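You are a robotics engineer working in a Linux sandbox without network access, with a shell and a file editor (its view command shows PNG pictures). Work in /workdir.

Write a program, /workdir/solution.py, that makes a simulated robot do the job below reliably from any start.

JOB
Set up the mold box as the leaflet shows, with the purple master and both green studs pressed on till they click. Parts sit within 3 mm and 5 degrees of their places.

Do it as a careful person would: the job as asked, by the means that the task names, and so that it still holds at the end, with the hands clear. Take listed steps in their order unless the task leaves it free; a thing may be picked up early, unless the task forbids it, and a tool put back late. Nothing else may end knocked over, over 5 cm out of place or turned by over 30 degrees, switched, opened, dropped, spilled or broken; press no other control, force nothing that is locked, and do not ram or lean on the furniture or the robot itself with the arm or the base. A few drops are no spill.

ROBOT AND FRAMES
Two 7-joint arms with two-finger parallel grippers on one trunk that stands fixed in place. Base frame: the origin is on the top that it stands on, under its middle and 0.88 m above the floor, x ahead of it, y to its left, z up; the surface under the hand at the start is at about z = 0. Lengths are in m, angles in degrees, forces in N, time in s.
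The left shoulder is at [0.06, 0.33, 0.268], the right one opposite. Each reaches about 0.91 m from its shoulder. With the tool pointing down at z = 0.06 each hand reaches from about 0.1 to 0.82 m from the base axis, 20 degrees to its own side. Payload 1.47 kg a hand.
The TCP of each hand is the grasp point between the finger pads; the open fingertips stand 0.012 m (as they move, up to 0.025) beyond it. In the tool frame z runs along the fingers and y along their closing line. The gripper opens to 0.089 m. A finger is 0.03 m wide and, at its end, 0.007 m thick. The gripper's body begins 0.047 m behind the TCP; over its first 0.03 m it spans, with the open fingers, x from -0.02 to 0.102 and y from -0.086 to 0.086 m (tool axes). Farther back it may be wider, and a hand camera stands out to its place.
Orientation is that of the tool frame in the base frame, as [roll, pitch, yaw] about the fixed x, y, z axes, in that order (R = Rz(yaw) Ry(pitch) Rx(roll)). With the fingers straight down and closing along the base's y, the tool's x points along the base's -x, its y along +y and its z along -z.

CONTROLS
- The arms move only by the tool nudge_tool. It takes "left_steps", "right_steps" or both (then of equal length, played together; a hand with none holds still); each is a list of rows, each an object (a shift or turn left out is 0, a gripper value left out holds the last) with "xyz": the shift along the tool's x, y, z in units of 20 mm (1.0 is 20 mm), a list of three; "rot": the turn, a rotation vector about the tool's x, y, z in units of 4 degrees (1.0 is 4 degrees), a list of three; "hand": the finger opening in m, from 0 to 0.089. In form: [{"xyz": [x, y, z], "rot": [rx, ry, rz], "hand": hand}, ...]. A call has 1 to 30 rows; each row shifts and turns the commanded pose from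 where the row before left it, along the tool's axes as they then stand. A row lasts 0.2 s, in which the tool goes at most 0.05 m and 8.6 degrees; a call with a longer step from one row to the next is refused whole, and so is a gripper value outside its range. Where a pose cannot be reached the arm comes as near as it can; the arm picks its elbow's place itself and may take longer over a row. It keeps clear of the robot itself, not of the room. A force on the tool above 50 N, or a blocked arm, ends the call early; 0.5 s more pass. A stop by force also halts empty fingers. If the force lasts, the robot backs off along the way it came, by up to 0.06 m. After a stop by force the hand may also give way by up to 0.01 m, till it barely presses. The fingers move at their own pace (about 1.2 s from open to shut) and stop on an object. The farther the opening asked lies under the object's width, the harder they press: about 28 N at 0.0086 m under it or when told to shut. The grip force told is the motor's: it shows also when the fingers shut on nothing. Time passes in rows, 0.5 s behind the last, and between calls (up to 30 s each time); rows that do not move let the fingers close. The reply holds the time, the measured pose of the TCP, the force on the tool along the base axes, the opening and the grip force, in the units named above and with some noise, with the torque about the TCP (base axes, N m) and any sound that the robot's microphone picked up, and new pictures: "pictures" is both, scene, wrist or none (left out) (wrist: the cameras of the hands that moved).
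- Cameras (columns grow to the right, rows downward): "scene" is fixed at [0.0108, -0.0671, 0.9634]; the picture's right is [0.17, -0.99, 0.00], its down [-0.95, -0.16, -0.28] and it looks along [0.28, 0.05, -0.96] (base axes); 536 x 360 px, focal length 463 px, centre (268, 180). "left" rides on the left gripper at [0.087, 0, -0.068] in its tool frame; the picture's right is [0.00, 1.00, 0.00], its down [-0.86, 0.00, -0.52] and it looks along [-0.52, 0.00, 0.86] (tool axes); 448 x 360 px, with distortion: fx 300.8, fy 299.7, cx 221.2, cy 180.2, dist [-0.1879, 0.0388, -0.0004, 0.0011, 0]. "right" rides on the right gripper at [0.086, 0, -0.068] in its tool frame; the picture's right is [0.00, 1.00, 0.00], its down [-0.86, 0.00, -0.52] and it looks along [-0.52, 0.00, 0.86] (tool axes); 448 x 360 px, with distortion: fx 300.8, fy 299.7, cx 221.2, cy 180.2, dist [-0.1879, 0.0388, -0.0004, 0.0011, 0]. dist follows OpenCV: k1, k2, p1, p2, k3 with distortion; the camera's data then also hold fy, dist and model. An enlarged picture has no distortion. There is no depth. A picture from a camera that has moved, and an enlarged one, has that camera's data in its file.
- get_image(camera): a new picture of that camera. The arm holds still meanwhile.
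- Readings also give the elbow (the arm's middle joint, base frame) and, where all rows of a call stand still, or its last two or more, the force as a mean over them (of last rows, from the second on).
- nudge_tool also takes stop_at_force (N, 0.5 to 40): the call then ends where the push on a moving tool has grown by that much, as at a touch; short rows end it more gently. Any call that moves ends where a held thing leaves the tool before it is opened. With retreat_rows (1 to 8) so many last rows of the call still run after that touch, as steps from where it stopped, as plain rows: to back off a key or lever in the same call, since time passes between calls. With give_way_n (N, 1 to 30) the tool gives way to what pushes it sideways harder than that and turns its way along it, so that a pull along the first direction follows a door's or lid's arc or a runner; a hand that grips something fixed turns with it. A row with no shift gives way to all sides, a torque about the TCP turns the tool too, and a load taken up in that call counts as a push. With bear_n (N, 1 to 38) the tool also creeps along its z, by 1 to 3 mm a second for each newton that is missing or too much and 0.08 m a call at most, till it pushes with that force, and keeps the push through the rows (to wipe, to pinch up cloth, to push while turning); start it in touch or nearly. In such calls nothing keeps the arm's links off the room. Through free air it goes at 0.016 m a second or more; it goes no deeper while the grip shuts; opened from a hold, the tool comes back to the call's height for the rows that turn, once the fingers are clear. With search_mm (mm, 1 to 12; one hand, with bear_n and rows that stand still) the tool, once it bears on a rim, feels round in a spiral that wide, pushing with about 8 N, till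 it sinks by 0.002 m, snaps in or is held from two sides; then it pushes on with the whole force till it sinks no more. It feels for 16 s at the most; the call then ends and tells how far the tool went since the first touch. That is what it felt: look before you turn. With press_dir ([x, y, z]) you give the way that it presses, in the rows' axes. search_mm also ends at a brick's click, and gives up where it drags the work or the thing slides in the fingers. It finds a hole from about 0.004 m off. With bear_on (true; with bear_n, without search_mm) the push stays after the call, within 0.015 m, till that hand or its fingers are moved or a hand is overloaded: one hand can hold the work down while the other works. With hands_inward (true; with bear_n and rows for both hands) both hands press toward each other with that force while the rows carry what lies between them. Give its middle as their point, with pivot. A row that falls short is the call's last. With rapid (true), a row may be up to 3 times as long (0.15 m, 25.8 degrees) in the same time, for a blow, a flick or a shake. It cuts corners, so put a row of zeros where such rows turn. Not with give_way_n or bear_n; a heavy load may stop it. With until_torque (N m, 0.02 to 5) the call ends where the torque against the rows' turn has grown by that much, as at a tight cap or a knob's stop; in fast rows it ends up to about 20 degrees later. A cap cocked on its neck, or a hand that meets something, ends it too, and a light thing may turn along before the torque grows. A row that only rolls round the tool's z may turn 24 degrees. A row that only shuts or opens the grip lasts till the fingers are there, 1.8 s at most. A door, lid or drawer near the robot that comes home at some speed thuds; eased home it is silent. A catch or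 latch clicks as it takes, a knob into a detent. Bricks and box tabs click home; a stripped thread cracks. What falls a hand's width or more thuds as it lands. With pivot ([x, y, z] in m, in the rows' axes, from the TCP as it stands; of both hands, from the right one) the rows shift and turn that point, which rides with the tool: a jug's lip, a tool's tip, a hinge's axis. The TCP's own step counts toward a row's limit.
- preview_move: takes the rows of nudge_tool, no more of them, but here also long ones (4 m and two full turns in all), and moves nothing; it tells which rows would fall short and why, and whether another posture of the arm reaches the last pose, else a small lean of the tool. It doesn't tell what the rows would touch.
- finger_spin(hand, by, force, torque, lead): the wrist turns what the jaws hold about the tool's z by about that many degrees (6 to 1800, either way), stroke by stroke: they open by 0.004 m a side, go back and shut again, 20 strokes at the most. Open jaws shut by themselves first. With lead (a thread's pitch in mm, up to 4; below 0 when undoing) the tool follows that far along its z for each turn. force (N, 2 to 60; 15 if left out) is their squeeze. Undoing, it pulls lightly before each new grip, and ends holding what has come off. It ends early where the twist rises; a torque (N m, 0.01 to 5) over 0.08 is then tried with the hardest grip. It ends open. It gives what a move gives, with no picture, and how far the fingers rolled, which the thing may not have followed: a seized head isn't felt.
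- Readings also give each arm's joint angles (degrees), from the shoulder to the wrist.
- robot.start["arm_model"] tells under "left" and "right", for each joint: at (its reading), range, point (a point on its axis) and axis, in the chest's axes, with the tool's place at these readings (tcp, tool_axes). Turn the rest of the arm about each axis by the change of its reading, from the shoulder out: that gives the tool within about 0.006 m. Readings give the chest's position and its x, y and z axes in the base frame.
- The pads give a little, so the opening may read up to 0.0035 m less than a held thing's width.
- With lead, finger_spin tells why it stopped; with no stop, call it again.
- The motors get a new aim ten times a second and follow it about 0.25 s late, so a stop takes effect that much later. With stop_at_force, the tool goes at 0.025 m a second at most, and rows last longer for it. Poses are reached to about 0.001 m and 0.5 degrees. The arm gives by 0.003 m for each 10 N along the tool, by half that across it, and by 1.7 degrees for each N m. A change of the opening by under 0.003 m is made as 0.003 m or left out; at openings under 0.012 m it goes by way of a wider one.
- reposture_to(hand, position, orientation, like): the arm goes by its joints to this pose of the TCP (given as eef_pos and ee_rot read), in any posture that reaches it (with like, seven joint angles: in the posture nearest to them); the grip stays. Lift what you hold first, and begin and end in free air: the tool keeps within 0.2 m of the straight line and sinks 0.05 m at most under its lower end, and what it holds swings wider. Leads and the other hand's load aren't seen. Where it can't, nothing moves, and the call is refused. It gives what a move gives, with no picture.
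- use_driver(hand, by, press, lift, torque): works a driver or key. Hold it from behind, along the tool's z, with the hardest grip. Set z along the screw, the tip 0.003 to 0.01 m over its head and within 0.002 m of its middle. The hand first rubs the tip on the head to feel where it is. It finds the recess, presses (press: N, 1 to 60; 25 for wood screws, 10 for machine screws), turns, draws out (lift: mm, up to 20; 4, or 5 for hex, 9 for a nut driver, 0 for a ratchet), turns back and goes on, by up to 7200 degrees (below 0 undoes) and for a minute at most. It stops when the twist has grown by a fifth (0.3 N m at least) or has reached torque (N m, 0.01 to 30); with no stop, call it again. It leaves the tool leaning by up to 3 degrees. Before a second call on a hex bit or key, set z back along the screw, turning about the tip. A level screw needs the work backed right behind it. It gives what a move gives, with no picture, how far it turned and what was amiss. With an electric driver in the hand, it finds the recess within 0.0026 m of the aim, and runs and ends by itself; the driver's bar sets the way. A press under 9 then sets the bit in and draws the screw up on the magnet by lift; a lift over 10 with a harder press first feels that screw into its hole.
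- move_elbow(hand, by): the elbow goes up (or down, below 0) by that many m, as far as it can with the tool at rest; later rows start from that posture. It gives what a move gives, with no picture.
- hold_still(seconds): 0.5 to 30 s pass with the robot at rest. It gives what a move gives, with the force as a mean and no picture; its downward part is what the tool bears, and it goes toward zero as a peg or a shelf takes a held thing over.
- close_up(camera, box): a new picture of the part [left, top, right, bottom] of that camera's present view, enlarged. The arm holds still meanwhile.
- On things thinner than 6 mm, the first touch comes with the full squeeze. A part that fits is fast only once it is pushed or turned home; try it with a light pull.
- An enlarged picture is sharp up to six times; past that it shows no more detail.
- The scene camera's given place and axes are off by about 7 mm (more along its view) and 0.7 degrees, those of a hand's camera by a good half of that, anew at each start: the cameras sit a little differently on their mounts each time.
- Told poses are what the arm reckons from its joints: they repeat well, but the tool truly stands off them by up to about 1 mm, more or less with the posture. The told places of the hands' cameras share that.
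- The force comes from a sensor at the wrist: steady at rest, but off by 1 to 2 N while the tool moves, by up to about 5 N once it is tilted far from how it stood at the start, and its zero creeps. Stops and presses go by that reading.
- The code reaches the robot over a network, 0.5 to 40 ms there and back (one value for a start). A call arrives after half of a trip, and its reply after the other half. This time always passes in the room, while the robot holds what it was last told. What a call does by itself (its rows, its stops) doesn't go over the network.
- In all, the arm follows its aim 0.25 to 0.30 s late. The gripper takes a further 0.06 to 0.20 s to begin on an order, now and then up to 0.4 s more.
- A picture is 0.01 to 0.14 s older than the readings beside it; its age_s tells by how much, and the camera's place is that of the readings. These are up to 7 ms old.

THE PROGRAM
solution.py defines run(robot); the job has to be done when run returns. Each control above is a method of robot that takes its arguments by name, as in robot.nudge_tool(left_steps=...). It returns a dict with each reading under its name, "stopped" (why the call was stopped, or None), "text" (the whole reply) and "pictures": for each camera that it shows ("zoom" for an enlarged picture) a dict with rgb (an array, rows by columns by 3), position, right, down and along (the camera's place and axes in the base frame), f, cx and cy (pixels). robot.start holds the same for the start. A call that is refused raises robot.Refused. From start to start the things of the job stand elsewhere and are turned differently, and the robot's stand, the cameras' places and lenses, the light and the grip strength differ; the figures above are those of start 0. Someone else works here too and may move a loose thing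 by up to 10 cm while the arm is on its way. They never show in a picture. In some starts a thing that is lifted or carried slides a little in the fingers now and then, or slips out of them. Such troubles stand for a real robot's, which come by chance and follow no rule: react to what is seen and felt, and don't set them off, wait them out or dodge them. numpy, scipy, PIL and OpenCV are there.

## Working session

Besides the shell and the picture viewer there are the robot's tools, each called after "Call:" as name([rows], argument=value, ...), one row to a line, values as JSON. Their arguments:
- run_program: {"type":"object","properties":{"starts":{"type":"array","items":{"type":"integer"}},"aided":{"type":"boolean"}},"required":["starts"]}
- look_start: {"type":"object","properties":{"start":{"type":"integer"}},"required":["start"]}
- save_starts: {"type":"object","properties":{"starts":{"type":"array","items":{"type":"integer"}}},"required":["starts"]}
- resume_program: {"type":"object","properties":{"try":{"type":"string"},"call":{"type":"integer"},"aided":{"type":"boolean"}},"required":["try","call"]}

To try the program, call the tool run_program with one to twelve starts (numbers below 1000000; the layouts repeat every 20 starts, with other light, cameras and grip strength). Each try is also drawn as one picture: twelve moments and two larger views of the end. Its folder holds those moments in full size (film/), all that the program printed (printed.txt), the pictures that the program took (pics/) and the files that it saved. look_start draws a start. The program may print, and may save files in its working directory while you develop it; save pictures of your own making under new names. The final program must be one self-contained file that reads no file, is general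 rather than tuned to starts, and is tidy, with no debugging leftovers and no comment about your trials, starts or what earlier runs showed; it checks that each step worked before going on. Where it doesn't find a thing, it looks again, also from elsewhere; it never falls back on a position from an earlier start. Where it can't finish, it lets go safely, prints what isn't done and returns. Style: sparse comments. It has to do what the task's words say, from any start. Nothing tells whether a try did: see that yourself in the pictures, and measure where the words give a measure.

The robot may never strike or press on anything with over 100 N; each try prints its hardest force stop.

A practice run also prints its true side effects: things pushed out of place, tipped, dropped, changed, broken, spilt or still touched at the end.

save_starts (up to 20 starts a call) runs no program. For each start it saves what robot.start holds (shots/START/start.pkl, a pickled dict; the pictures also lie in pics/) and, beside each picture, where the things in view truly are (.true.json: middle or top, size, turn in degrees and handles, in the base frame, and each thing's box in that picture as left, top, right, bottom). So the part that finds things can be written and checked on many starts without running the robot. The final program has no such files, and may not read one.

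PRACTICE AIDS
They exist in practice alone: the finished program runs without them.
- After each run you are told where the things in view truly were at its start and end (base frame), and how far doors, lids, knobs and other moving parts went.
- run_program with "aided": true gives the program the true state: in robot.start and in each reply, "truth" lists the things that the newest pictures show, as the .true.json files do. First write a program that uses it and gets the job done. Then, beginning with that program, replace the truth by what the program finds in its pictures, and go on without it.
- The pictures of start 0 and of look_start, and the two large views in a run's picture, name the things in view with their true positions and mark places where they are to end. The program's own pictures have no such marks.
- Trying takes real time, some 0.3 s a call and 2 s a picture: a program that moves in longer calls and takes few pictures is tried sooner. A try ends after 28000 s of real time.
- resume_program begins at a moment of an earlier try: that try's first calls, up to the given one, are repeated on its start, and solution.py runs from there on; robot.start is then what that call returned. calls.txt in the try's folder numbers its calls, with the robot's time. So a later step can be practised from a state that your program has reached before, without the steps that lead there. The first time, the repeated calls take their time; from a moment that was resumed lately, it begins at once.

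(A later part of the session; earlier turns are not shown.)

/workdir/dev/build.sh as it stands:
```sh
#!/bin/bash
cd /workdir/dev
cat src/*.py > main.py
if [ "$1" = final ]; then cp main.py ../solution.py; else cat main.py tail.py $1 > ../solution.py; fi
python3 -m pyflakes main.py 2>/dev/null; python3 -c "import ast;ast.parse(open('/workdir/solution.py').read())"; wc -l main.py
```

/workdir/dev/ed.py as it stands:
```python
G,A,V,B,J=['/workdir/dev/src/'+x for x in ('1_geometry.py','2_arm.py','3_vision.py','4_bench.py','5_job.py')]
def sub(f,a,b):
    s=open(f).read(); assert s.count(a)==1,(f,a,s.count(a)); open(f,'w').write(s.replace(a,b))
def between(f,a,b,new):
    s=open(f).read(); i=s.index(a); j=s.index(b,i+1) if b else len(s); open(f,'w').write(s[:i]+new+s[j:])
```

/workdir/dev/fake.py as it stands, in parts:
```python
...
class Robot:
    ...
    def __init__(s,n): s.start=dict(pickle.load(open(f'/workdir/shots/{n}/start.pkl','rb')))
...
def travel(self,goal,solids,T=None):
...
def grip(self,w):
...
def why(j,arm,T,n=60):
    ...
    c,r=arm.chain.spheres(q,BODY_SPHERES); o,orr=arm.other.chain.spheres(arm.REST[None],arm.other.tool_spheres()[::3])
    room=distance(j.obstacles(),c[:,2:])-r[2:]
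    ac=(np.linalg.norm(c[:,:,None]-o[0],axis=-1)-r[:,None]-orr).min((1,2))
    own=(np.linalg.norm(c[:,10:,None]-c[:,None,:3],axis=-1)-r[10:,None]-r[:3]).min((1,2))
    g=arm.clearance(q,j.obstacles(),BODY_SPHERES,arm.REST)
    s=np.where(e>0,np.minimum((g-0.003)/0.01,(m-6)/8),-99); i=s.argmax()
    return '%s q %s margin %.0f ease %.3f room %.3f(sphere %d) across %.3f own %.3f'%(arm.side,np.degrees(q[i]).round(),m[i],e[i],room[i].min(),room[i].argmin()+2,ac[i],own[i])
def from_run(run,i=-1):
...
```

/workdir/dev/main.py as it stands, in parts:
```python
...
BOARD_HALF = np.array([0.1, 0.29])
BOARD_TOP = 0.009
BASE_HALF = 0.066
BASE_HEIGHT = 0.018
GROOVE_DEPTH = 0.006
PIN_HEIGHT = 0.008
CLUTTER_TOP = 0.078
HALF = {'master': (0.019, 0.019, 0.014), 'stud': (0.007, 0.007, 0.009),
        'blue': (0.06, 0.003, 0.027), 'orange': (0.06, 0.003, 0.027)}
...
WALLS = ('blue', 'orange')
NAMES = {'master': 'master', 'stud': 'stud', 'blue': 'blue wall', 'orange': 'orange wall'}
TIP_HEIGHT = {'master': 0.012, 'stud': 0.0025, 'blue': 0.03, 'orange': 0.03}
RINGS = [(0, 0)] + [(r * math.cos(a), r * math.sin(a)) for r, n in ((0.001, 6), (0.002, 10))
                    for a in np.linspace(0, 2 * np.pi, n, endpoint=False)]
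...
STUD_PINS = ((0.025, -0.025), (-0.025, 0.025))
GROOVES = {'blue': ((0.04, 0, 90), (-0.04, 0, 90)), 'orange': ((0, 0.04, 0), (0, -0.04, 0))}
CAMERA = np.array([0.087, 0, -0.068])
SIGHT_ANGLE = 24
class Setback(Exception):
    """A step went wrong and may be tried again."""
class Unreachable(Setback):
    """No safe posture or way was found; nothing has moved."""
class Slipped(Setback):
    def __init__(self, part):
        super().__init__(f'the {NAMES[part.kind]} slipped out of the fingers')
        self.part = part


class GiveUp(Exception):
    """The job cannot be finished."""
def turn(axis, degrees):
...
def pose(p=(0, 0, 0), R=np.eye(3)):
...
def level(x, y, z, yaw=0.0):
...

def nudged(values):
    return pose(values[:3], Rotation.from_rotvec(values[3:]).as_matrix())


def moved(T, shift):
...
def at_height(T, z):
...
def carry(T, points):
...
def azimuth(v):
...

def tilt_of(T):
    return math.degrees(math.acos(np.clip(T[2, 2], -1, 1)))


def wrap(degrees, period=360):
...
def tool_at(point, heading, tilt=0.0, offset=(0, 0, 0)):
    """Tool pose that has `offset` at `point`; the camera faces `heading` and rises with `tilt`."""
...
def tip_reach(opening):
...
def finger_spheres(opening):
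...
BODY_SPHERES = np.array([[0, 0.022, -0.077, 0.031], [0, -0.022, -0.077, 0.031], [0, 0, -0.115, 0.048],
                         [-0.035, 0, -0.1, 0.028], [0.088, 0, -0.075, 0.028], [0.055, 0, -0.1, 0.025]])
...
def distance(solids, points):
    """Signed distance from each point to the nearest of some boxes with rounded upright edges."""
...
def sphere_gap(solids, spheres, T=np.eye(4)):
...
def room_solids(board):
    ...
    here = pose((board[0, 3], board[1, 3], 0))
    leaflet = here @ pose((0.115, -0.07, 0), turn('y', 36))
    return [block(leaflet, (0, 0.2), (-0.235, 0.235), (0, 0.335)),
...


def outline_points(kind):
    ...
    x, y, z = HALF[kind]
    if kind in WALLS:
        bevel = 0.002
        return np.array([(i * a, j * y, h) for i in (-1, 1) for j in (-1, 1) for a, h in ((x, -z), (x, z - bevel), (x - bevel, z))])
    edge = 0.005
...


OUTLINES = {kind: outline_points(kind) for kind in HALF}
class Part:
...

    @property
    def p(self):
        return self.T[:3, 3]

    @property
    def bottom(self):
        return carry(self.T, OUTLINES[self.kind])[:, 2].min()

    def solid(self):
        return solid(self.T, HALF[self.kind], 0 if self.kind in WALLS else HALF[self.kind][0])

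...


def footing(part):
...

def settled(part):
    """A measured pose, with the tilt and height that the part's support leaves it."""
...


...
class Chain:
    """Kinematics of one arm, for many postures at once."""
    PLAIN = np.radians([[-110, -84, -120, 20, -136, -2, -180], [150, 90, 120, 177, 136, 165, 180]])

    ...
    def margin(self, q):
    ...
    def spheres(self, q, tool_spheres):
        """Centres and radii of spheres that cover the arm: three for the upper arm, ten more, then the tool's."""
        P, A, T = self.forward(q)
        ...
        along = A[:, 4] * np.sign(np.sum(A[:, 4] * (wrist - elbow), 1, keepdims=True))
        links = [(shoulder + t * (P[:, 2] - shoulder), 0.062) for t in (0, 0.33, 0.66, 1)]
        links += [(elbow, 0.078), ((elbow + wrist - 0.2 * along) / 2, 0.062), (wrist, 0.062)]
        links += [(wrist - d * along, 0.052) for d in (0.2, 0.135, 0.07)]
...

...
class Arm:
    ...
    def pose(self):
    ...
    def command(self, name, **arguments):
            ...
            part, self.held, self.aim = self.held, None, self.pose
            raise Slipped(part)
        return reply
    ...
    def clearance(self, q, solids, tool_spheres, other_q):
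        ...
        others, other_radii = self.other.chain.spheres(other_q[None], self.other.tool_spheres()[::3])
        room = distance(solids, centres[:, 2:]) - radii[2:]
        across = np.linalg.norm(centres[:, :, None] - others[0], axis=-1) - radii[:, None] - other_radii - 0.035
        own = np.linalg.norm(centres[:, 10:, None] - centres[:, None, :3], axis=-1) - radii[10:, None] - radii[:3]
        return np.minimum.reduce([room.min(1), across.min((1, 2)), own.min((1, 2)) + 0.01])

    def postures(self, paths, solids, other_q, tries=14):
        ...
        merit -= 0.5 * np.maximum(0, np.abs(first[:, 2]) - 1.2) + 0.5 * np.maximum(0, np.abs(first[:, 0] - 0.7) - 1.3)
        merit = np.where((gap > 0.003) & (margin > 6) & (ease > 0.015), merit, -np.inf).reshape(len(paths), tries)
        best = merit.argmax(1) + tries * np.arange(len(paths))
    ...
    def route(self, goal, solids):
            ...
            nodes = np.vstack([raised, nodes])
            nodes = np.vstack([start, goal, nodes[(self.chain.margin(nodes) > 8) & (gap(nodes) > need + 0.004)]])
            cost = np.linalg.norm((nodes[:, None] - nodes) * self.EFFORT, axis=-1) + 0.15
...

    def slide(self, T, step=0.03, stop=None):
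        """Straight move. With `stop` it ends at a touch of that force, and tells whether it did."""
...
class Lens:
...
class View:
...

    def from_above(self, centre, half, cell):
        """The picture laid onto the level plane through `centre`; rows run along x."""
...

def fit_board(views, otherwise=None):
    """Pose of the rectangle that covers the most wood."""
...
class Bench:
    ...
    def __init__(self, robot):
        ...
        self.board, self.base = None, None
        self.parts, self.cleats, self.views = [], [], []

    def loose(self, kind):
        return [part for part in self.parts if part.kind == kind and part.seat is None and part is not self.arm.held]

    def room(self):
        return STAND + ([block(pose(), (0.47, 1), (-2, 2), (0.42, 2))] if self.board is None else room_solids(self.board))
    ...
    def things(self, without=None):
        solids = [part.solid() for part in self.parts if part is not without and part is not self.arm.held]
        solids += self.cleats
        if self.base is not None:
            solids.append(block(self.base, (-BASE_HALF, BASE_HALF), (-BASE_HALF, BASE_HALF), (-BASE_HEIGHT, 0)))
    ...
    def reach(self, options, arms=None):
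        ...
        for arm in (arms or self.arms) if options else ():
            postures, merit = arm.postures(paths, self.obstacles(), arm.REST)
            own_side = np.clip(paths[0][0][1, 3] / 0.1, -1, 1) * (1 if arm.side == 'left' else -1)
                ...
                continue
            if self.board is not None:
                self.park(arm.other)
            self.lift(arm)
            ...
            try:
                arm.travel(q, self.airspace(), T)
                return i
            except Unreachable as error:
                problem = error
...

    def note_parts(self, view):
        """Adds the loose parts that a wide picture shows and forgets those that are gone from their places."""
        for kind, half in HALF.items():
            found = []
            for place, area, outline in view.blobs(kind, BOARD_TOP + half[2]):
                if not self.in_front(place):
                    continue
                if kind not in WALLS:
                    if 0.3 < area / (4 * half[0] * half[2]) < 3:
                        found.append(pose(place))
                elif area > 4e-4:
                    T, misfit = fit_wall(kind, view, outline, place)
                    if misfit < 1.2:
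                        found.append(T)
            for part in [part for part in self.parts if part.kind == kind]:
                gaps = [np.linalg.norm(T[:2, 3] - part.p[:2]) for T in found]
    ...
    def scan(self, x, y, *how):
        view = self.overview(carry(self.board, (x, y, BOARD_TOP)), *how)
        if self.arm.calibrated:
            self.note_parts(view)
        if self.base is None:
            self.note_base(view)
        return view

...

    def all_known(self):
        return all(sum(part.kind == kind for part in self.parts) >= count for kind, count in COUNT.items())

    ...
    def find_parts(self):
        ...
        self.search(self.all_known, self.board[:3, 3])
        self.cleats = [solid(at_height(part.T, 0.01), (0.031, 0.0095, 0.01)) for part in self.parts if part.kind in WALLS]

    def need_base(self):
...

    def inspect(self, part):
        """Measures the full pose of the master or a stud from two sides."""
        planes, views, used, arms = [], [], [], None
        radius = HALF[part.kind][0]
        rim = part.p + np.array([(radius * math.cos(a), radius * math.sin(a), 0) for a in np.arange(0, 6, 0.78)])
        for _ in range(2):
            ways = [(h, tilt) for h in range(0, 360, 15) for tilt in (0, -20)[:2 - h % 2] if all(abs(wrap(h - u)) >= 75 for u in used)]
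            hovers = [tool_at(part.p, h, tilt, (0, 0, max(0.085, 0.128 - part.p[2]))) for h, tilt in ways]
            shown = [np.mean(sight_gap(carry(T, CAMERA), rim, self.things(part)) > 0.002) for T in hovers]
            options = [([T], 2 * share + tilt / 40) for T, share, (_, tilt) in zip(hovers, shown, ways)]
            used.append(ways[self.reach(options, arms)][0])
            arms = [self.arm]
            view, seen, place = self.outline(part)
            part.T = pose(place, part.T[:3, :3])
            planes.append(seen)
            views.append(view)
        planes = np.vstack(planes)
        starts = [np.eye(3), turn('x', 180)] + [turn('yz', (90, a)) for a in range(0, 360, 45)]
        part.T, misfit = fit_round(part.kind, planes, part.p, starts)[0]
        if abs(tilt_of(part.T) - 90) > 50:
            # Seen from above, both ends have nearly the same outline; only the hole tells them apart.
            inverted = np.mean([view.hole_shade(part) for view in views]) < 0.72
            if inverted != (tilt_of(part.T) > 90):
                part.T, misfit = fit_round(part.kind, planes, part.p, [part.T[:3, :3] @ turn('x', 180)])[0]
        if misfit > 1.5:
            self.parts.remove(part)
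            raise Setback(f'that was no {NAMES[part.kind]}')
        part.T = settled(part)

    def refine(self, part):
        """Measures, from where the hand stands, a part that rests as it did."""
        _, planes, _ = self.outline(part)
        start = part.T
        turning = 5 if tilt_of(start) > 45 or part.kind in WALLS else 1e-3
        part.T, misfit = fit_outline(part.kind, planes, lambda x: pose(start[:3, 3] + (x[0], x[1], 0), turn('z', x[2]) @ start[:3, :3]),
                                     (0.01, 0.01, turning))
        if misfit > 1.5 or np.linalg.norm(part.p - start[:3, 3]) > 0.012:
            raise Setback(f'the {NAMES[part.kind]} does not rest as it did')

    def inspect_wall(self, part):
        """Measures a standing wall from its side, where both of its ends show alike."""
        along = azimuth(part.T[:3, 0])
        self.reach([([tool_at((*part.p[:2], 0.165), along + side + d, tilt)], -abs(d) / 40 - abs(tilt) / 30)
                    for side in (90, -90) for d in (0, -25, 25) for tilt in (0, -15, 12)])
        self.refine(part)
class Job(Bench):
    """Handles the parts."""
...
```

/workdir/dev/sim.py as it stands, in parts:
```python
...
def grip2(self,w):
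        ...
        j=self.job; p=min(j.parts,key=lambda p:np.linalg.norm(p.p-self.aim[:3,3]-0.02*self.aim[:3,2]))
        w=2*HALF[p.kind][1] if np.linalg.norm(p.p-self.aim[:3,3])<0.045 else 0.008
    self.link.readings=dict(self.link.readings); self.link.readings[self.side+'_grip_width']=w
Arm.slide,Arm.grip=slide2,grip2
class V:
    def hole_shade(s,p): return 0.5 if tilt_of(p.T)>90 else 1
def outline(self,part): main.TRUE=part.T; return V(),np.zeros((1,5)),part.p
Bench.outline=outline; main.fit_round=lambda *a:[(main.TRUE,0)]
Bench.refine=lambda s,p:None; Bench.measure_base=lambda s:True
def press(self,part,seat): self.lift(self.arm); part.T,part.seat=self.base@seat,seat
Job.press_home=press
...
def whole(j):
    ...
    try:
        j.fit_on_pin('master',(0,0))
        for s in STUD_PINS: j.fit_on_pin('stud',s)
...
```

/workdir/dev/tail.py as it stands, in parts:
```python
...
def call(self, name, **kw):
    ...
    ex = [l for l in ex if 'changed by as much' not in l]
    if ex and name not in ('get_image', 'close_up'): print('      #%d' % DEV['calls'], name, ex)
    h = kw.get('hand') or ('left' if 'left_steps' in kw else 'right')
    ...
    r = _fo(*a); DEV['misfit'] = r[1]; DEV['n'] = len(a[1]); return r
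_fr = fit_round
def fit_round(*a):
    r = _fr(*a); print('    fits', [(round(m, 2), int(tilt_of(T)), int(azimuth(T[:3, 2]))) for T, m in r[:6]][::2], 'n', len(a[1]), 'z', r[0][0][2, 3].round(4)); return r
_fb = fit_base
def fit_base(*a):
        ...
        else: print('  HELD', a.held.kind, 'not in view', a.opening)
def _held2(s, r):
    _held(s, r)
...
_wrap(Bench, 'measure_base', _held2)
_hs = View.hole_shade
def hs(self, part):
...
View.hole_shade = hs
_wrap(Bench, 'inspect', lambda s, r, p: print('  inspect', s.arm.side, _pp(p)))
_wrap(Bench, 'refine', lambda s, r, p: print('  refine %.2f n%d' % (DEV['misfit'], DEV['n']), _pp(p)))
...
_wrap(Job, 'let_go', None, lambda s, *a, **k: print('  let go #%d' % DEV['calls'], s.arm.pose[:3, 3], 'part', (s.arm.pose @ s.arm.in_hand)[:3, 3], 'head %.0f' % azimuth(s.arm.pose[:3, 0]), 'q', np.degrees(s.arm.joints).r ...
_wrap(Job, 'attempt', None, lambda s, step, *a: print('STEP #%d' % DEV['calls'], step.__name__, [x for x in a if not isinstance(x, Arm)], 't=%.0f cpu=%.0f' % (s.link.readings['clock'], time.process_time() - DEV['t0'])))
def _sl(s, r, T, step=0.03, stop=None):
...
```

View /workdir/v/a.png

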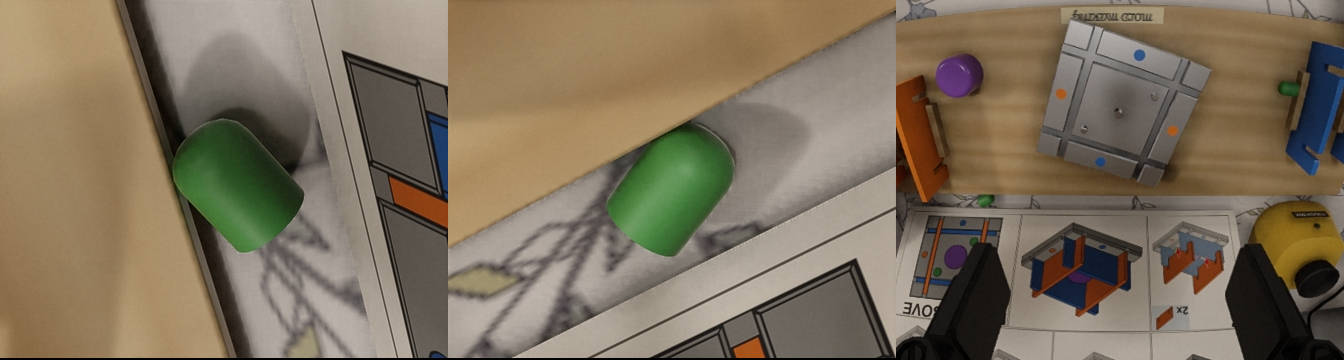

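```bash
cd /workdir/dev; cat > e.py <<'E'
from ed import *
# geometry
sub(G,'''    def __init__(self, part):
        super().__init__(f'the {NAMES[part.kind]} slipped out of the fingers')
        self.part = part
''','''    def __init__(self, arm, part):
        super().__init__(f'the {NAMES[part.kind]} slipped out of the fingers')
        self.arm, self.part = arm, part
''')
sub(G,"pose((0.115, -0.07, 0), turn('y', 36))","pose((0.121, -0.07, 0), turn('y', 36))")
sub(G,'''    def solid(self):
''','''    @property
    def upright(self):
        return tilt_of(self.T) < (15 if self.kind in WALLS else 8)

    def solid(self):
''')
between(G,"def settled(part):",None,'''def squared(R, axis, wanted):
    """R after the least turn that brings `axis` onto `wanted`."""
    return Rotation.align_vectors([wanted], [axis])[0].as_matrix() @ R


def settled(part):
    """A measured pose, with the tilt and height that the part's support leaves it."""
    R = part.T[:3, :3]
    for axis in R.T[1:] if part.kind in WALLS else R.T[2:]:
        if abs(axis[2]) > 0.988:
            R = squared(R, axis, (0, 0, axis[2]))
        elif abs(axis[2]) < 0.15 and part.kind not in WALLS:
            R = squared(R, axis, axis * (1, 1, 0))
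    miss = footing(Part(part.kind, pose(part.p, R)))
    return pose(part.p + (0, 0, miss if abs(miss) < 0.003 else 0), R)


def between_pads(kind, T, opening):
    """A part's pose in the tool's frame once the pads have centred and squared it."""
    R = T[:3, :3]
    axis = R[:, 1] if kind in WALLS and opening < 0.012 else R[:, 2]
    if kind not in WALLS:
        R = squared(R, axis, axis * ((0, 1, 0) if abs(axis[1]) > 0.7 else (1, 0, 1)))
    elif opening < 0.012 or abs(axis[1]) > 0.99:
        R = squared(R, axis, axis * (0, 1, 0))
    return pose(T[:3, 3] * (1, 0, 1), R)


''')
# arm
sub(A,"[[-110, -84, -120, 20, -136, -2, -180], [150, 90, 120, 177, 136, 165, 180]]","[[-110, -96, -120, 20, -136, -2, -180], [150, 90, 120, 182, 136, 165, 180]]")
sub(A,"three for the upper arm, ten more, then the tool's.","five at the shoulder, ten more, then the tool's.")
sub(A,"        links = [(shoulder + t * (P[:, 2] - shoulder), 0.062) for t in (0, 0.33, 0.66, 1)]\n",
"        links = [(shoulder + d * A[:, 1], 0.062) for d in (-0.04, 0.04)]\n        links += [(shoulder + t * (P[:, 2] - shoulder), 0.062) for t in (0, 0.33, 0.66, 1)]\n")
sub(A,"distance(solids, centres[:, 2:]) - radii[2:]","distance(solids, centres[:, 4:]) - radii[4:]")
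sub(A,"other_radii - 0.035\n","other_radii - 0.016\n")
sub(A,"centres[:, 10:, None] - centres[:, None, :3], axis=-1) - radii[10:, None] - radii[:3]","centres[:, 12:, None] - centres[:, None, :5], axis=-1) - radii[12:, None] - radii[:5]")
sub(A,"own.min((1, 2)) + 0.01])","own.min((1, 2))])")
sub(A,"(margin > 6)","(margin > 4)")
sub(A,"self.chain.margin(nodes) > 8","self.chain.margin(nodes) > 6")
sub(A,"raise Slipped(part)","raise Slipped(self, part)")
sub(A,'''    def slide(self, T''','''    def preview(self, path):
        """Asks the robot whether it could follow some straight moves from here."""
        shifts = np.diff([T[:3, 3] for T in (self.aim, *path)], axis=0) @ self.aim[:3, :3]
        rows = [{'xyz': (shift / 0.04).tolist()} for shift in shifts.repeat(2, 0)]
        if rows and 'fall short' in self.link.call('preview_move', **{f'{self.side}_steps': rows})['text']:
            raise Unreachable(f'the {self.side} hand would fall short')

    def slide(self, T''')
# vision
sub(V,'''    def from_above(self''','''    def colour_share(self, kind, points):
        where = self.pixels(points).astype(np.float32)[None]
        return colour_mask(cv2.remap(self.rgb, where, None, cv2.INTER_LINEAR), kind).mean()

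    def shows_inverted(self, part):
        """Above 0 where the hole or the slots are seen at the other end than the part's pose has them."""
        if part.kind not in WALLS:
            return (0.72 - self.hole_shade(part)) * np.sign(part.T[2, 2])
        slots = np.array([(x, 0, z) for x in (-0.04, 0.04) for z in np.linspace(0.008, 0.022, 8)])
        upper, lower = (self.colour_share(part.kind, carry(part.T, slots * side)) for side in (1, -1))
        return upper - lower if part.kind == 'blue' else lower - upper

    def from_above(self''')
sub(V,'''    if kind in WALLS:
        # A wall's foot is hidden or tinted by what it stands in.
''','''    if kind in WALLS and len(slack) == 3:
        # A standing wall's foot is hidden or tinted by what it stands in.
''')
between(V,"def fit_round(","def fit_board",'''def fit_free(kind, planes, centre, starts):
    """Best free pose of a part, from several starting orientations."""
    slack = (0.03, 0.03, 0.015, 60, 60, 30)[:6 if kind in WALLS else 5]
    fits = [fit_outline(kind, planes, lambda x, R=R: pose(centre + x[:3], R @ turn('xyz'[:len(x) - 3], x[3:])), slack)
            for R in starts]
    return min(fits, key=lambda fit: fit[1] + 80 * min(0.004, abs(footing(Part(kind, fit[0])))))


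def fit_wall(kind, view, outline, place):
    """Pose of a wall that stands on the board, else a rough one of a wall that has fallen."""
    ground = view.on_plane(outline, place[2])[:, :2]
    _, spread, axes = np.linalg.svd(ground - ground.mean(0), full_matrices=False)
    along, planes = azimuth(axes[0]), view.tangents(outline, place, [])
    if len(planes) < 40 or not 0.03 < spread[0] / math.sqrt(len(ground)) < 0.065:
        return None
    T, misfit = fit_outline(kind, planes, lambda x: level(place[0] + x[0], place[1] + x[1], place[2], along + x[2]), (0.02, 0.02, 20))
    if misfit < 1.0:
        return T
    middle = view.on_plane(view.pixels(place), BOARD_TOP + HALF[kind][1])[0]
    return pose(middle, turn('xz', (90, along)))


''')
# bench
between(B,"        self.parts, self.cleats, self.views","    def room(self)",'''        self.parts, self.cleats, self.views, self.doubts = [], [], [], []

    def resting(self):
        return [part for part in self.parts if all(part is not arm.held for arm in self.arms)]

    def loose(self, kind):
        return [part for part in self.resting() if part.kind == kind and part.seat is None]

''')
sub(B,'''        solids = [part.solid() for part in self.parts if part is not without and part is not self.arm.held]
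        solids += self.cleats
''','''        solids = [part.solid() for part in self.resting() if part is not without] + self.cleats
''')
sub(B,"self.obstacles(), arm.REST)","self.obstacles(), arm.other.joints if arm.other.held else arm.REST)")
sub(B,"            if self.board is not None:\n                self.park","            if self.board is not None and not arm.other.held:\n                self.park")
sub(B,"                arm.travel(q, self.airspace(), T)\n","                arm.travel(q, self.airspace(), T)\n                arm.preview(paths[i][1:])\n")
between(B,"        for kind, half in HALF.items():\n            found = []","            for part in [part for part in self.parts if part.kind == kind]:",'''        for kind, half in HALF.items():
            found = []
            for place, area, outline in view.blobs(kind, BOARD_TOP + half[2]):
                if not self.in_front(place) or self.on_seated(kind, view, outline):
                    continue
                if kind in WALLS:
                    found.append(fit_wall(kind, view, outline, place) if area > 4e-4 else None)
                elif 0.3 < area / (4 * half[0] * half[2]) < 3:
                    found.append(pose(place))
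            found = [T for T in found if T is not None]
''')
sub(B,'''    def note_parts(self, view):''','''    def on_seated(self, kind, view, outline):
        """Whether an outline is that of parts which are in their places."""
        hulls = [cv2.convexHull(view.pixels(carry(part.T, 1.2 * OUTLINES[kind])).astype(np.float32))
                 for part in self.parts if part.kind == kind and part.seat is not None]
        return np.mean([any(cv2.pointPolygonTest(hull, point, True) > -6 for hull in hulls) for point in outline[::4].tolist()]) > 0.7

    def note_parts(self, view):''')
sub(B,'''        if self.arm.calibrated:
            self.note_parts(view)
        if self.base is None:
            self.note_base(view)
''','''        if self.base is None or self.cleats:
            self.note_base(view)
        if self.arm.calibrated:
            self.note_parts(view)
''')
sub(B,"for part in self.parts if part.kind in WALLS]\n","for part in self.parts\n                       if part.kind in WALLS and part.upright]\n")
sub(B,"        return all(sum(part.kind == kind for part in self.parts) >= count","        return all(sum(part.kind == kind for part in self.parts if self.trusted(part)) >= count")
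sub(B,"    def all_known(self):",'''    def trusted(self, part):
        return part.seat is not None or all(np.linalg.norm(part.p[:2] - place[:2]) > 0.025 for place in self.doubts)

    def all_known(self):''')
between(B,"    def inspect(self, part):","    def refine(self",'''    def inspect(self, part):
        """Measures the full pose of a part from two sides."""
        planes, views, wall = [], [], part.kind in WALLS
        radius, near = HALF[part.kind][0], max(0.085, 0.128 - part.p[2]) + 0.03 * wall
        rim = part.p + np.array([(radius * math.cos(a), radius * math.sin(a), 0) for a in np.arange(0, 6, 0.78)])
        ways = [(h, 0, near, 0) for h in range(0, 360, 15)]
        ways += [(h, *way) for h in range(0, 360, 30) for way in ((-20, near, -0.5), (-35, near + 0.03, -1), (0, near + 0.08, -1))]
        for _ in range(2):
            options = []
            for heading, tilt, back, bonus in ways:
                T = tool_at(part.p, heading, tilt, (0, 0, back))
                eye = carry(T, CAMERA)
                if not views or angle_between(eye - part.p, views[0].eye - part.p) > 27:
                    options.append(([T], bonus + 2 * np.mean(sight_gap(eye, rim, self.things(part)) > 0.002)))
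            self.reach(options, [self.arm] if views else None)
            view, seen, place = self.outline(part)
            part.T = pose(place, part.T[:3, :3])
            planes.append(seen)
            views.append(view)
        planes, flip = np.vstack(planes), turn('x', 180)
        if wall:
            starts = [turn('xz', (roll, azimuth(part.T[:3, 0]) + d)) for roll in (0, -45, 45, 90) for d in (0, -25, 25)]
        else:
            starts = [np.eye(3), flip] + [turn('yz', (90, a)) for a in range(0, 360, 45)]
        part.T, misfit = fit_free(part.kind, planes, part.p, starts)
        # Where both ends show nearly the same outline, the hole or the slots tell them apart.
        if (tilt_of(part.T) > 40 if wall else abs(tilt_of(part.T) - 90) > 50) and sum(view.shows_inverted(part) for view in views) > 0:
            part.T, misfit = fit_free(part.kind, planes, part.p, [part.T[:3, :3] @ flip])
        if misfit > 1.5:
            self.parts.remove(part)
            self.doubts.append(part.p)
            raise Setback(f'that was no {NAMES[part.kind]}')
        part.T = settled(part)

''')
between(B,"    def refine(self",None,'''    def refine(self, part):
        """Measures a part from where the hand stands and tells whether it rests as it did."""
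        _, planes, _ = self.outline(part)
        start = part.T
        turning = 5 if tilt_of(start) > 45 or part.kind in WALLS else 1e-3
        part.T, misfit = fit_outline(part.kind, planes, lambda x: pose(start[:3, 3] + (x[0], x[1], 0), turn('z', x[2]) @ start[:3, :3]),
                                     (0.01, 0.01, turning))
        return misfit < 1.2 and np.linalg.norm(part.p - start[:3, 3]) < 0.015

    def face_wall(self, part):
        """Takes a camera to the side of a standing wall, where both of its ends show alike."""
        along = azimuth(part.T[:3, 0])
        self.reach([([tool_at((*part.p[:2], 0.165), along + side + d, tilt)], -abs(d) / 40 - abs(tilt) / 30)
                    for side in (90, -90) for d in (0, -25, 25) for tilt in (0, -15, 12)])


''')
sub(G,"def tilt_of(T):\n    return math.degrees(math.acos(np.clip(T[2, 2], -1, 1)))\n",'''def angle_between(a, b):
    return math.degrees(math.atan2(np.linalg.norm(np.cross(a, b)), np.dot(a, b)))


def tilt_of(T):
    return angle_between(T[:3, 2], (0, 0, 1))
''')
E
python e.py; cat > src/5_job.py <<'E'
class Job(Bench):
    """Handles the parts."""

    def grasps(self, part, ways):
        """The best clear grasp for each direction, as (merit, tool pose, width, opening).

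        A way is (heading, tilt, where along the tool's x the part is to sit, bonus)."""
        corners, bottom, best = carry(part.T, OUTLINES[part.kind]), part.bottom, {}
        tops = [(s, s[0][2, 3] + np.abs(s[0][2, :3]) @ s[1]) for s in self.obstacles(part)]
        tips = [0.002 if part.kind in WALLS and not part.upright else TIP_HEIGHT[part.kind]]
        if part.kind == 'stud' and len(ways) > 100:
            tips += [0.0055, BOARD_TOP + 0.0012]
        for (heading, tilt, offset, bonus), tip in itertools.product(ways, tips):
            width = np.ptp(corners @ turn('z', heading)[:, 1])
            T = tool_at(part.p, heading, tilt, (offset, 0, tip_reach(width)))
            corner = min(carry(T, (x, 0, tip_reach(width)))[2] for x in (-0.015, 0.015))
            if part.kind in WALLS and not part.upright:
                higher = bottom + tip - corner
            else:
                higher = bottom + max(tip - part.p[2], 0.002 - corner)
            if part.kind == 'stud':
                bonus -= 250 * max(0, higher + 0.004) if higher < 0.0035 else np.inf
            T, near = moved(T, (0, 0, higher)), [s for s, top in tops if top > corner + higher - 0.001]
            for spare in (0.018, 0.011, 0.006):
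                gap = sphere_gap(near, np.vstack([BODY_SPHERES, finger_spheres(min(0.089, width + spare))]), T)
                if gap > 0.003 or (spare < 0.01 and gap > 0.0005):
                    merit = bonus - abs(tilt) / 15 + min(gap, 0.008) / 0.02 + 20 * spare
                    if merit > best.get((heading, tilt), [-np.inf])[0]:
                        best[heading, tilt] = merit, T, width, min(0.089, width + spare)
                    break
        return list(best.values())

    def pick(self, part, ways):
        name, wall, grasps = NAMES[part.kind], part.kind in WALLS, self.grasps(part, ways)
        hover = max(0.125, part.bottom + (0.15 if wall else 0.07))
        _, T, width, opening = grasps[self.reach([([at_height(T, hover), T], merit) for merit, T, _, _ in grasps])]
        arm, before = self.arm, part.T
        arm.grip(opening)
        if not self.refine(part):
            raise Setback(f'the {name} does not rest as it did')
        if wall:
            # Seen end on, a wall shows its place along its length less well than it did from the side.
            slip = (part.p - before[:3, 3]) @ part.T[:3, 0]
            if abs(slip) > 0.005:
                raise Setback(f'the {name} has moved')
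            part.T = moved(part.T, -slip * part.T[:3, 0])
        T = part.T @ np.linalg.inv(before) @ T
        arm.go(at_height(T, hover - 0.01))
        if arm.slide(T, 0.005, stop=5) and arm.pose[2, 3] > T[2, 3] + 0.002:
            raise Setback(f'the fingers met something at the {name}')
        arm.grip(0)
        if not 2 * min(HALF[part.kind]) - 0.003 < arm.opening < width + 0.0035:
            arm.grip(opening)
            raise Setback(f'the fingers missed the {name}')
        arm.held, arm.in_hand = part, between_pads(part.kind, np.linalg.inv(arm.pose) @ part.T, arm.opening)
        self.lift(arm)

    def let_go(self, spare):
        arm = self.arm
        arm.held.T = arm.pose @ arm.in_hand
        arm.held = None
        arm.grip(min(0.089, arm.opening + spare))

    def above(self, T):
        """The tool pose straight over T from which the hand and its load clear everything on the board."""
        spheres = self.arm.tool_spheres()
        lowest = np.min(carry(T, spheres[:, :3])[:, 2] - spheres[:, 3])
        return moved(T, (0, 0, max(0.02, CLUTTER_TOP + 0.012 - lowest)))

    def set_down(self, places, tilts, spare=0.016):
        """Puts the held part down at the best of some (point, heading, bonus), with the tool tilted."""
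        arm, options = self.arm, []
        part = arm.held
        for (point, heading, bonus), (tilt, extra) in itertools.product(places, tilts):
            T = tool_at(point, heading, tilt, arm.in_hand[:3, 3])
            T = moved(T, (0, 0, point[2] - Part(part.kind, T @ arm.in_hand).bottom))
            options.append(([self.above(T), T], bonus + extra))
        T = options[self.reach(options, [arm])][0][1]
        if not arm.slide(moved(T, (0, 0, 0.012)), 0.005, stop=5) and not arm.slide(moved(T, (0, 0, -0.015)), 0.001, stop=2.5):
            raise Setback(f'nothing bore the {NAMES[part.kind]}')
        self.let_go(spare)
        part.T = settled(part)
        self.lift(arm)

    def free_spots(self, part, count=4):
        """The clearest places on the board, each with its merit; a wall is to lie across the board."""
        grid = np.array([(x, y, BOARD_TOP) for x in np.arange(-0.06, 0.041, 0.02) for y in np.arange(-0.16, 0.161, 0.01)])
        length = np.outer(np.linspace(-1, 1, 5), (0.045 * (part.kind in WALLS), 0, 0))
        gap = distance(self.things(part) + self.room(), carry(self.board, grid[:, None] + length) + (0, 0, 0.01)).min(1)
        gap = np.minimum(gap, BOARD_HALF[0] - np.abs(grid[:, 0]) - length.max() / 2)
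        spots = carry(self.board, grid)
        merit = np.minimum(gap, 0.055) / 0.02 - 2 * np.linalg.norm(spots - part.p, axis=1)
        best = []
        for i in np.argsort(-merit):
            if len(best) < count and all(np.linalg.norm(spots[i] - spot) > 0.03 for spot, _ in best):
                best.append((spots[i], merit[i]))
        return best

    def put_aside(self):
        """Puts the held part on a clear place: a wall level, the master or a stud with its top toward the robot."""
        arm = self.arm
        spots = self.free_spots(arm.held)
        if arm.held.kind in WALLS:
            x, _, z = arm.in_hand[:3, 0]
            self.set_down([(spot, heading, merit) for spot, merit in spots for heading in (0, 180)],
                          [(math.degrees(math.atan(z / x)), 0)], 0.016 if arm.opening < 0.012 else 0.07 - arm.opening)
        else:
            heading = 180 + azimuth(arm.in_hand[:3, 2])
            self.set_down([(spot, heading + d, merit - abs(d) / 200) for spot, merit in spots
                           for d in (0, -45, 45, -90, 90, 180)], [(0, 0)])

    def relocate(self, part):
        """Moves a part to a clear place, by any grasp that there is room for."""
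        if part.kind in WALLS:
            along = azimuth(part.T[:3, 0])
            ways = [(along + d, tilt, offset, -10 * abs(offset))
                    for d in (0, 180) for tilt in (0, -12, 12) for offset in (0, -0.025, 0.025, -0.05, 0.05)]
        else:
            toward = azimuth(part.T[:3, 2])
            ways = [(toward + d, tilt, offset, 0.4 * (d % 180 == 0) + 0.4 * (d % 90 == 0) - 40 * abs(offset))
                    for d in range(0, 360, 15) for tilt in (0, -16, 16, -30, 30) for offset in (0, -0.005, 0.005, -0.01, 0.01)]
        self.pick(part, ways)
        self.put_aside()

    def turn_up(self, part):
        """Turns a stud or the master toward upright."""
        tilt, toward = tilt_of(part.T), azimuth(part.T[:3, 2])
        self.pick(part, [(toward + d, 0, -0.005, 0) for d in (range(0, 360, 15) if tilt > 170 else [0])])
        if part.kind == 'stud' and abs(tilt - 90) < 20:
            # The seated master is the one support that leaves room for a nearly level hand.
            top = self.base[:3, 3] + (0, 0, 2 * HALF['master'][2])
            self.set_down([(top + turn('z', h) @ (0.003, 0, 0), h, 0) for h in range(0, 360, 20)], [(75, 0), (68, -0.5)])
            part.T = pose(top + (0, 0, HALF['stud'][2]))
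        else:
            self.set_down([(spot, h, merit) for spot, merit in self.free_spots(part) for h in range(0, 360, 45)],
                          [(65, 0), (56, -0.3)])

    def hand_over(self, part):
        """Stands a flat wall up: one hand lifts it by its long edges and the other takes it by its faces."""
        along = azimuth(part.T[:3, 0])
        self.pick(part, [(along + flip, 0, -0.043, 0) for flip in (0, 180)])
        giver, taker = self.arm, self.arm.other
        holding = np.linalg.inv(giver.in_hand)
        away = -np.sign(holding[0, 3])
        grasp = tool_at((0.008 * away, 0, 0.005), 90 - 90 * away, -12, (0, 0, tip_reach(0.006)))
        meetings = [pose((x, 0, 0.22), turn('xz', (roll, yaw)))
                    for x in (0.25, 0.31) for roll in (-35, 35, -55, 55) for yaw in range(0, 360, 30)]
        postures, merit = giver.postures([[T @ holding] for T in meetings], self.airspace(), taker.REST)
        paths = [[T @ grasp @ pose((0, 0, -0.06)), T @ grasp] for T in meetings]
        fit = np.flatnonzero(np.isfinite(merit))
        merit[fit] += [taker.postures([paths[i]], self.airspace(), postures[i])[1][0] for i in fit]
        best = merit.argmax()
        if not np.isfinite(merit[best]):
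            raise Setback('there is no room for the hands to meet')
        giver.travel(postures[best], self.airspace(), meetings[best] @ holding)
        self.reach([(paths[best], 0)], [taker])
        taker.grip(0.028)
        taker.go(giver.pose @ giver.in_hand @ grasp, 0.005, stop=5)
        taker.grip(0)
        if abs(taker.opening - 2 * HALF[part.kind][1]) > 0.003:
            taker.grip(0.028)
            taker.slide(paths[best][0])
            raise Setback('the hands did not meet')
        giver.held, taker.held, taker.in_hand = None, part, np.linalg.inv(grasp)
        giver.grip(0.075)
        giver.slide(giver.aim @ pose((0, 0, -0.06)))
        self.put_aside()

    def hover_over_base(self, targets, bonus=lambda choice: 0):
        """Takes the hand over the best of the paths `targets()`, measures the base from there and gives that path."""
        for _ in range(4):
            self.need_base()
            paths = targets()
            hovers = [self.above(path[0]) if self.arm.held else at_height(path[0], 0.125) for path in paths]
            choice = self.reach([([hover, *path], bonus(i)) for i, (hover, path) in enumerate(zip(hovers, paths))],
                                [self.arm] if self.arm.held else None)
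            if self.measure_base():
                path = targets()[choice]
                self.arm.go(at_height(path[0], self.arm.aim[2, 3] - 0.004))
                return path
        raise Setback('the base does not stay in its place')

    def centre_base(self):
        """Draws an overhanging base onto the board, so that it cannot tip under a push."""
        self.need_base()
        local = carry(np.linalg.inv(self.board), self.base[:3, 3])[:2]
        need = np.clip(local, 0.049 - BOARD_HALF, BOARD_HALF - 0.049) - local
        if np.linalg.norm(need) < 0.009:
            return
        shift = self.board[:3, :2] @ need
        goal = solid(moved(self.base, shift), (BASE_HALF, BASE_HALF, BASE_HEIGHT))
        for part in self.loose('master') + self.loose('stud'):
            if sphere_gap([goal], part.spheres(part.T)) < 0.015:
                self.inspect(part)
                with contextlib.suppress(Unreachable):
                    self.relocate(part)
        if self.arm.held:
            raise Setback('there is no room to put things aside')
        crowned = any(part.seat is not None for part in self.parts)
        width, tip = (0.038, 0.014) if crowned else (0.008, 0.002)

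        def paths():
            grasps = [tool_at(self.base[:3, 3] + (0, 0, tip + tip_reach(width)), azimuth(shift) + d)
                      for d in (90, -90, 60, -60, 120, -120)]
            return [[T, moved(T, shift)] for T in grasps]

        start, end = self.hover_over_base(paths, lambda choice: 0.3 * (choice < 2))
        arm = self.arm
        arm.grip(width + 0.012)
        arm.go(start, 0.005, stop=5)
        arm.grip(0)
        if abs(arm.opening - width) < 0.003:
            arm.slide(end, 0.003, stop=15)
            self.place_base(moved(self.base, arm.pose[:3, 3] - start[:3, 3]))
        arm.grip(width + 0.012)
        arm.rise(0.125)
        if not self.measure_base() or np.linalg.norm(self.base[:2, 3] - end[:2, 3]) > 0.01:
            raise Setback('the base did not come along')

    def nearest_loose(self, kind):
        def sure():
            return [part for part in self.loose(kind) if self.trusted(part)]

        if not self.search(sure, self.arm.pose[:3, 3]) and not self.loose(kind):
            raise GiveUp(f'no loose {NAMES[kind]} was found')
        return min(sure() or self.loose(kind), key=lambda part: np.linalg.norm(part.p - self.base[:3, 3]))

    def take(self, kind, ways):
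        """Takes a loose part in one of the `ways(part)`, after standing it up or moving it clear if need be."""
        for _ in range(7):
            part = self.nearest_loose(kind)
            standing_wall = kind in WALLS and part.upright
            if standing_wall:
                self.face_wall(part)
            if not (standing_wall and self.refine(part)):
                self.inspect(part)
            try:
                if part.upright:
                    return self.pick(part, ways(part))
                if kind in WALLS and abs(part.T[2, 1]) > 0.99:
                    self.hand_over(part)
                    continue
                if kind not in WALLS and tilt_of(part.T) > 45:
                    self.turn_up(part)
                    continue
            except Unreachable:
                if any(arm.held for arm in self.arms):
                    raise
            self.relocate(part)
        raise Setback(f'the {NAMES[kind]} could not be stood up')

    def fit_on_pin(self, kind, seat):
        def outward():
            return azimuth(self.base[:3, :3] @ seat[:3, 3])

        def ways(_):
            if kind == 'master':
                return [(h, 0, 0, 0) for h in range(0, 360, 15)]
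            return [(h, 0, offset, -abs(wrap(h - outward() - flip)) / 300)
                    for h in range(0, 360, 15) for offset, flip in ((-0.003, 0), (0.003, 180))]

        def paths():
            # A stud is held toward the master, so that the fingers pass beside it.
            headings = range(0, 360, 30) if kind == 'master' else [outward() + 180 * (arm.in_hand[0, 3] > 0)]
            return [[tool_at((self.base @ seat)[:3, 3], heading, 0, arm.in_hand[:3, 3])] for heading in headings]

        self.take(kind, ways)
        arm, part = self.arm, self.arm.held
        T, = self.hover_over_base(paths)
        borne = arm.slide(moved(T, (0, 0, PIN_HEIGHT + 0.005)), 0.005, stop=5)
        borne = borne or arm.slide(moved(T, (0, 0, -0.004)), 0.0015, stop=5)
        for _ in range(2):
            if borne and 0.0035 < arm.pose[2, 3] - T[2, 3] < 0.018:
                arm.feel_for_hole()
        if not borne or arm.pose[2, 3] > T[2, 3] + 0.0035:
            raise Setback(f'the {NAMES[kind]} did not go onto its pin')
        self.let_go(0.009)
        self.press_home(part)
        part.T, part.seat = self.base @ seat, seat

    def press_home(self, part):
        """Presses on the top of a part on its pin with shut fingers, until it has clicked."""
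        arm = self.arm
        needed = 1 + sum(other.seat is not None for other in self.parts if other.kind not in WALLS)
        if self.link.clicks < needed:
            top = (*part.p[:2], self.base[2, 3] + 2 * HALF[part.kind][2])
            T = tool_at(top, azimuth(arm.aim[:3, 0]), 0, (np.sign(arm.in_hand[0, 3]) * 0.004, 0, tip_reach(0)))
            arm.go(moved(T, (0, 0, 0.014)), 0.01)
            arm.grip(0)
            if not arm.slide(moved(T, (0, 0, -0.004)), 0.002, stop=4) or arm.pose[2, 3] > T[2, 3] + 0.005:
                raise Setback(f'the {NAMES[part.kind]} is not on its pin')
        for force, preload in ((20, 0), (38, 0), (38, 0.004), (38, 0.007)):
            if self.link.clicks < needed:
                if preload:
                    arm.slide(moved(arm.aim, (0, 0, -preload)), 0.002)
                arm.slide(moved(arm.aim, (0, 0, -0.03)), 0.001, stop=force)
        self.lift(arm)
        if self.link.clicks < needed:
            raise Setback(f'the {NAMES[part.kind]} did not click')

    def lower_wall(self, T, depth, aside):
        """Lowers the held wall to about the tool pose T, feeling sideways where it sticks."""
        arm = self.arm
        # A touch beside its place gives the height to reach, however deep the wall hangs in the fingers.
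        arm.go(at_height(moved(T, aside), arm.aim[2, 3]))
        if not (arm.slide(moved(T, aside + (0, 0, depth + 0.012)), 0.005, stop=4)
                or arm.slide(moved(T, aside + (0, 0, depth - 0.005)), 0.003, stop=3)) or arm.pose[2, 3] > T[2, 3] + depth + 0.02:
            return False
        T = at_height(T, arm.pose[2, 3] - depth)
        for step in RINGS:
            goal = moved(T, (*step, 0))
            arm.rise(arm.pose[2, 3] + 0.003)
            arm.slide(at_height(goal, arm.aim[2, 3]))
            borne = arm.slide(moved(goal, (0, 0, -0.005)), 0.002, stop=7)
            if arm.pose[2, 3] < T[2, 3] + 0.003:
                return borne
        return False

    def fit_wall(self, kind, seat):
        self.take(kind, lambda part: [(azimuth(part.T[:3, 0]) + flip, tilt, 0, 0) for flip in (0, 180) for tilt in (0, -18, 18)])
        arm, part = self.arm, self.arm.held
        aside = 0.25 * seat[:3, 3] * (1, 1, 0) + (0.01 * seat[:3, 0] if kind == 'orange' else 0)
        for _ in range(2):
            T, = self.hover_over_base(lambda: [[self.base @ seat @ level(0, 0, 0, flip) @ np.linalg.inv(arm.in_hand)] for flip in (0, 180)])
            if self.lower_wall(T, GROOVE_DEPTH if kind == 'blue' else 2 * HALF[kind][2], self.base[:3, :3] @ aside):
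                break
        else:
            raise Setback(f'the {NAMES[kind]} did not go into its groove')
        self.let_go(0.01)
        part.T, part.seat = self.base @ seat, seat
        self.check_wall(part)

    def check_wall(self, part):
        """Measures a wall in its groove against the base; one that is amiss counts as loose again."""
        self.face_wall(part)
        if not self.measure_base():
            self.face_wall(part)
            self.measure_base()
        seat, part.seat = part.seat, None
        standing = self.refine(part)
        miss = np.linalg.inv(self.base @ seat) @ part.T
        if not standing or np.abs(miss[:2, 3]).max() > 0.0025 or abs(azimuth(miss[:3, 0])) > 3:
            raise Setback(f'the {NAMES[part.kind]} does not sit right')
        part.T, part.seat = self.base @ seat, seat

    def fill(self, kind, seat):
        if not any(part.seat is seat for part in self.parts):
            self.centre_base()
            (self.fit_wall if kind in WALLS else self.fit_on_pin)(kind, seat)

    def empty_fingers(self, arm, part):
        """After a slip: lets out, low over a clear place, what may have lodged between the fingers."""
        arm.grip(0)
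        if arm.opening > 0.0008:
            poses = [tool_at(spot + (0, 0, 0.004), heading, 0, (0, 0, tip_reach(0.02)))
                     for spot, _ in self.free_spots(part) for heading in range(0, 360, 90)]
            arm.slide(poses[self.reach([([at_height(T, 0.15), T], 0) for T in poses], [arm])], 0.005, stop=4)
            arm.grip(0.025)
        arm.grip(0.05)

    def recover(self, setback):
        where = self.arm.pose[:3, 3]
        if isinstance(setback, Slipped):
            self.parts.remove(setback.part)
            self.empty_fingers(setback.arm, setback.part)
        self.lift(self.arm)
        for arm in self.arms:
            if arm.held:
                self.arm = arm
                self.put_aside()
        if self.cleats:
            self.search(self.all_known, where)

    def attempt(self, step, *arguments):
        setback = None
        for _ in range(8):
            try:
                if setback:
                    self.recover(setback)
                return step(*arguments)
            except Setback as trouble:
                print('Setback:', trouble)
                setback = trouble
        raise GiveUp('too many setbacks')

    def work(self):
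        self.attempt(self.find_board)
        for arm in self.arms:
            self.attempt(self.calibrate, arm)
        self.attempt(self.find_parts)
        for kind, seat in PLAN:
            self.attempt(self.fill, kind, seat)

    def withdraw(self):
        for arm in self.arms:
            if arm.held:
                self.arm = arm
                with contextlib.suppress(Setback):
                    self.put_aside()
            with contextlib.suppress(Setback):
                self.park(arm)

    def missing(self):
        return [NAMES[kind] for kind, seat in PLAN if not any(part.seat is seat for part in self.parts)]


def run(robot):
    job = Job(robot)
    try:
        job.work()
        print('The mold box is set up.')
    except GiveUp as reason:
        print(f"Not done, as {reason}. Not in place: {', '.join(job.missing())}.")
    finally:
        job.withdraw()
E
cat > e.py <<'E'
from ed import *
sub(G,"GROOVES = {'blue': ((0.04, 0, 90), (-0.04, 0, 90)), 'orange': ((0, 0.04, 0), (0, -0.04, 0))}\n","")
sub(G,"def nudged(values):",'''PLAN = ([('master', level(0, 0, HALF['master'][2]))] + [('stud', level(x, y, HALF['stud'][2])) for x, y in STUD_PINS]
        + [('blue', level(x, 0, HALF['blue'][2] - GROOVE_DEPTH, 90)) for x in (0.04, -0.04)]
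        + [('orange', level(0, y, HALF['orange'][2] - GROOVE_DEPTH)) for y in (0.04, -0.04)])


def nudged(values):''')
T='/workdir/dev/tail.py'
between(T,"_fr = fit_round","_fb = fit_base",'''_fr = fit_free
def fit_free(*a):
    r = _fr(*a); DEV['misfit'] = r[1]; return r
''')
sub(T,"print('  inspect', s.arm.side, _pp(p))","print('  inspect %.2f' % DEV['misfit'], s.arm.side, _pp(p))")
sub(T,"[x for x in a if not isinstance(x, Arm)]","[x for x in a if isinstance(x, str)]")
between(T,"def _held2","_hs = View","_wrap(Bench, 'measure_base', _held)\n")
sub(T,"if ex and name not in ('get_image', 'close_up')","if ex and name not in ('get_image', 'close_up') and 'every row' not in ex[0]")
sub(T,"_wrap(Job, 'attempt'","_wrap(Job, 'check_wall', lambda s, r, p: print('  seated', _pp(p)))\n_wrap(Job, 'attempt'")
S='/workdir/dev/sim.py'
sub(S,"    def hole_shade(s,p): return 0.5 if tilt_of(p.T)>90 else 1\n","    def shows_inverted(s,p): return -1\n")
sub(S,"main.TRUE=part.T; return V(),","main.TRUE=part.T; v=V(); v.eye=carry(self.arm.aim,CAMERA); return v,")
sub(S,"main.fit_round=lambda *a:[(main.TRUE,0)]","main.fit_free=lambda *a:(main.TRUE,0); Arm.preview=lambda s,p:None")
sub(S,"Bench.refine=lambda s,p:None","Bench.refine=lambda s,p:True")
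sub(S,"def press(self,part,seat): self.lift(self.arm); part.T,part.seat=self.base@seat,seat","def press(self,part): self.lift(self.arm)")
between(S,"        j.fit_on_pin('master'","        j.park","        for k,s in PLAN: j.fill(k,s)\n")
sub(S,"        w=2*HALF[p.kind][1] if np.linalg.norm(p.p-self.aim[:3,3])<0.045 else 0.008\n","        w=2*HALF[p.kind][1] if np.linalg.norm(p.p-self.aim[:3,3])<0.06 else 0.008\n        if p.kind in WALLS and not p.upright: w=0.054\n        if self.other.held: w=0.006\n")
sub('/workdir/dev/fake.py',"room=distance(j.obstacles(),c[:,2:])-r[2:]","room=distance(j.obstacles(),c[:,4:])-r[4:]")
sub('/workdir/dev/fake.py',"argmin()+2","argmin()+4")
sub('/workdir/dev/fake.py',"c[:,10:,None]-c[:,None,:3],axis=-1)-r[10:,None]-r[:3]","c[:,12:,None]-c[:,None,:5],axis=-1)-r[12:,None]-r[:5]")
E
python e.py; ./build.sh; export OMP_NUM_THREADS=1 OPENBLAS_NUM_THREADS=1; time python sim.py
```

```text
1518 main.py
0 ok mR sR sR sR sR bR bL oR oR
1 ok mR sR sL sR sR sR sR sL bR bL oR oR
2 ok sR mR sR sR sR sR sR sR sR sR bL bL oR oR
3 ok mL sR sR sR sR sR sR sR sR bR bR oR oR
4 ok sR mL mL sL sL sL sR sR sR sR bL bR oR oL
5 ok mR sR sR sL sL sL sL bL bL oR oR
6 ok mR sR sR sR sL sR sR bR bR oR oR
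7 ok mR sR sR sR sR sR sR bR bR oR oR
8 ok mR mR sR sR sR sR bR bR oR oR
9 ok mL sL sL sR sR sR sR bR bL oR oR
10 ok mL mL sR sR sR sR sR bR bL oR oR
11 ok mR sR sR sL sL bR bL oL oR
12 ok mL sL sR sR sR sR sR bR bR oR oR
13 ok mR sR sL sR sL bR bR oR oR
14 ok mR mR sR sL sR sR sR sR sL bR bL oR oR
15 ok mL sL sR sL sR bL bR oR oR
16 ok mR sR sL sR sR sL bR bR oR oR
17 ok mR sL sL sR sL bR bL oR oR
18 ok mL sL sL sL sL sR sR bR bR oR oR
19 ok mR sR sR sR sL sR sR sR bR bR oR oR
real	2m2.737s
user	3m15.132s
sys	0m2.237s
```

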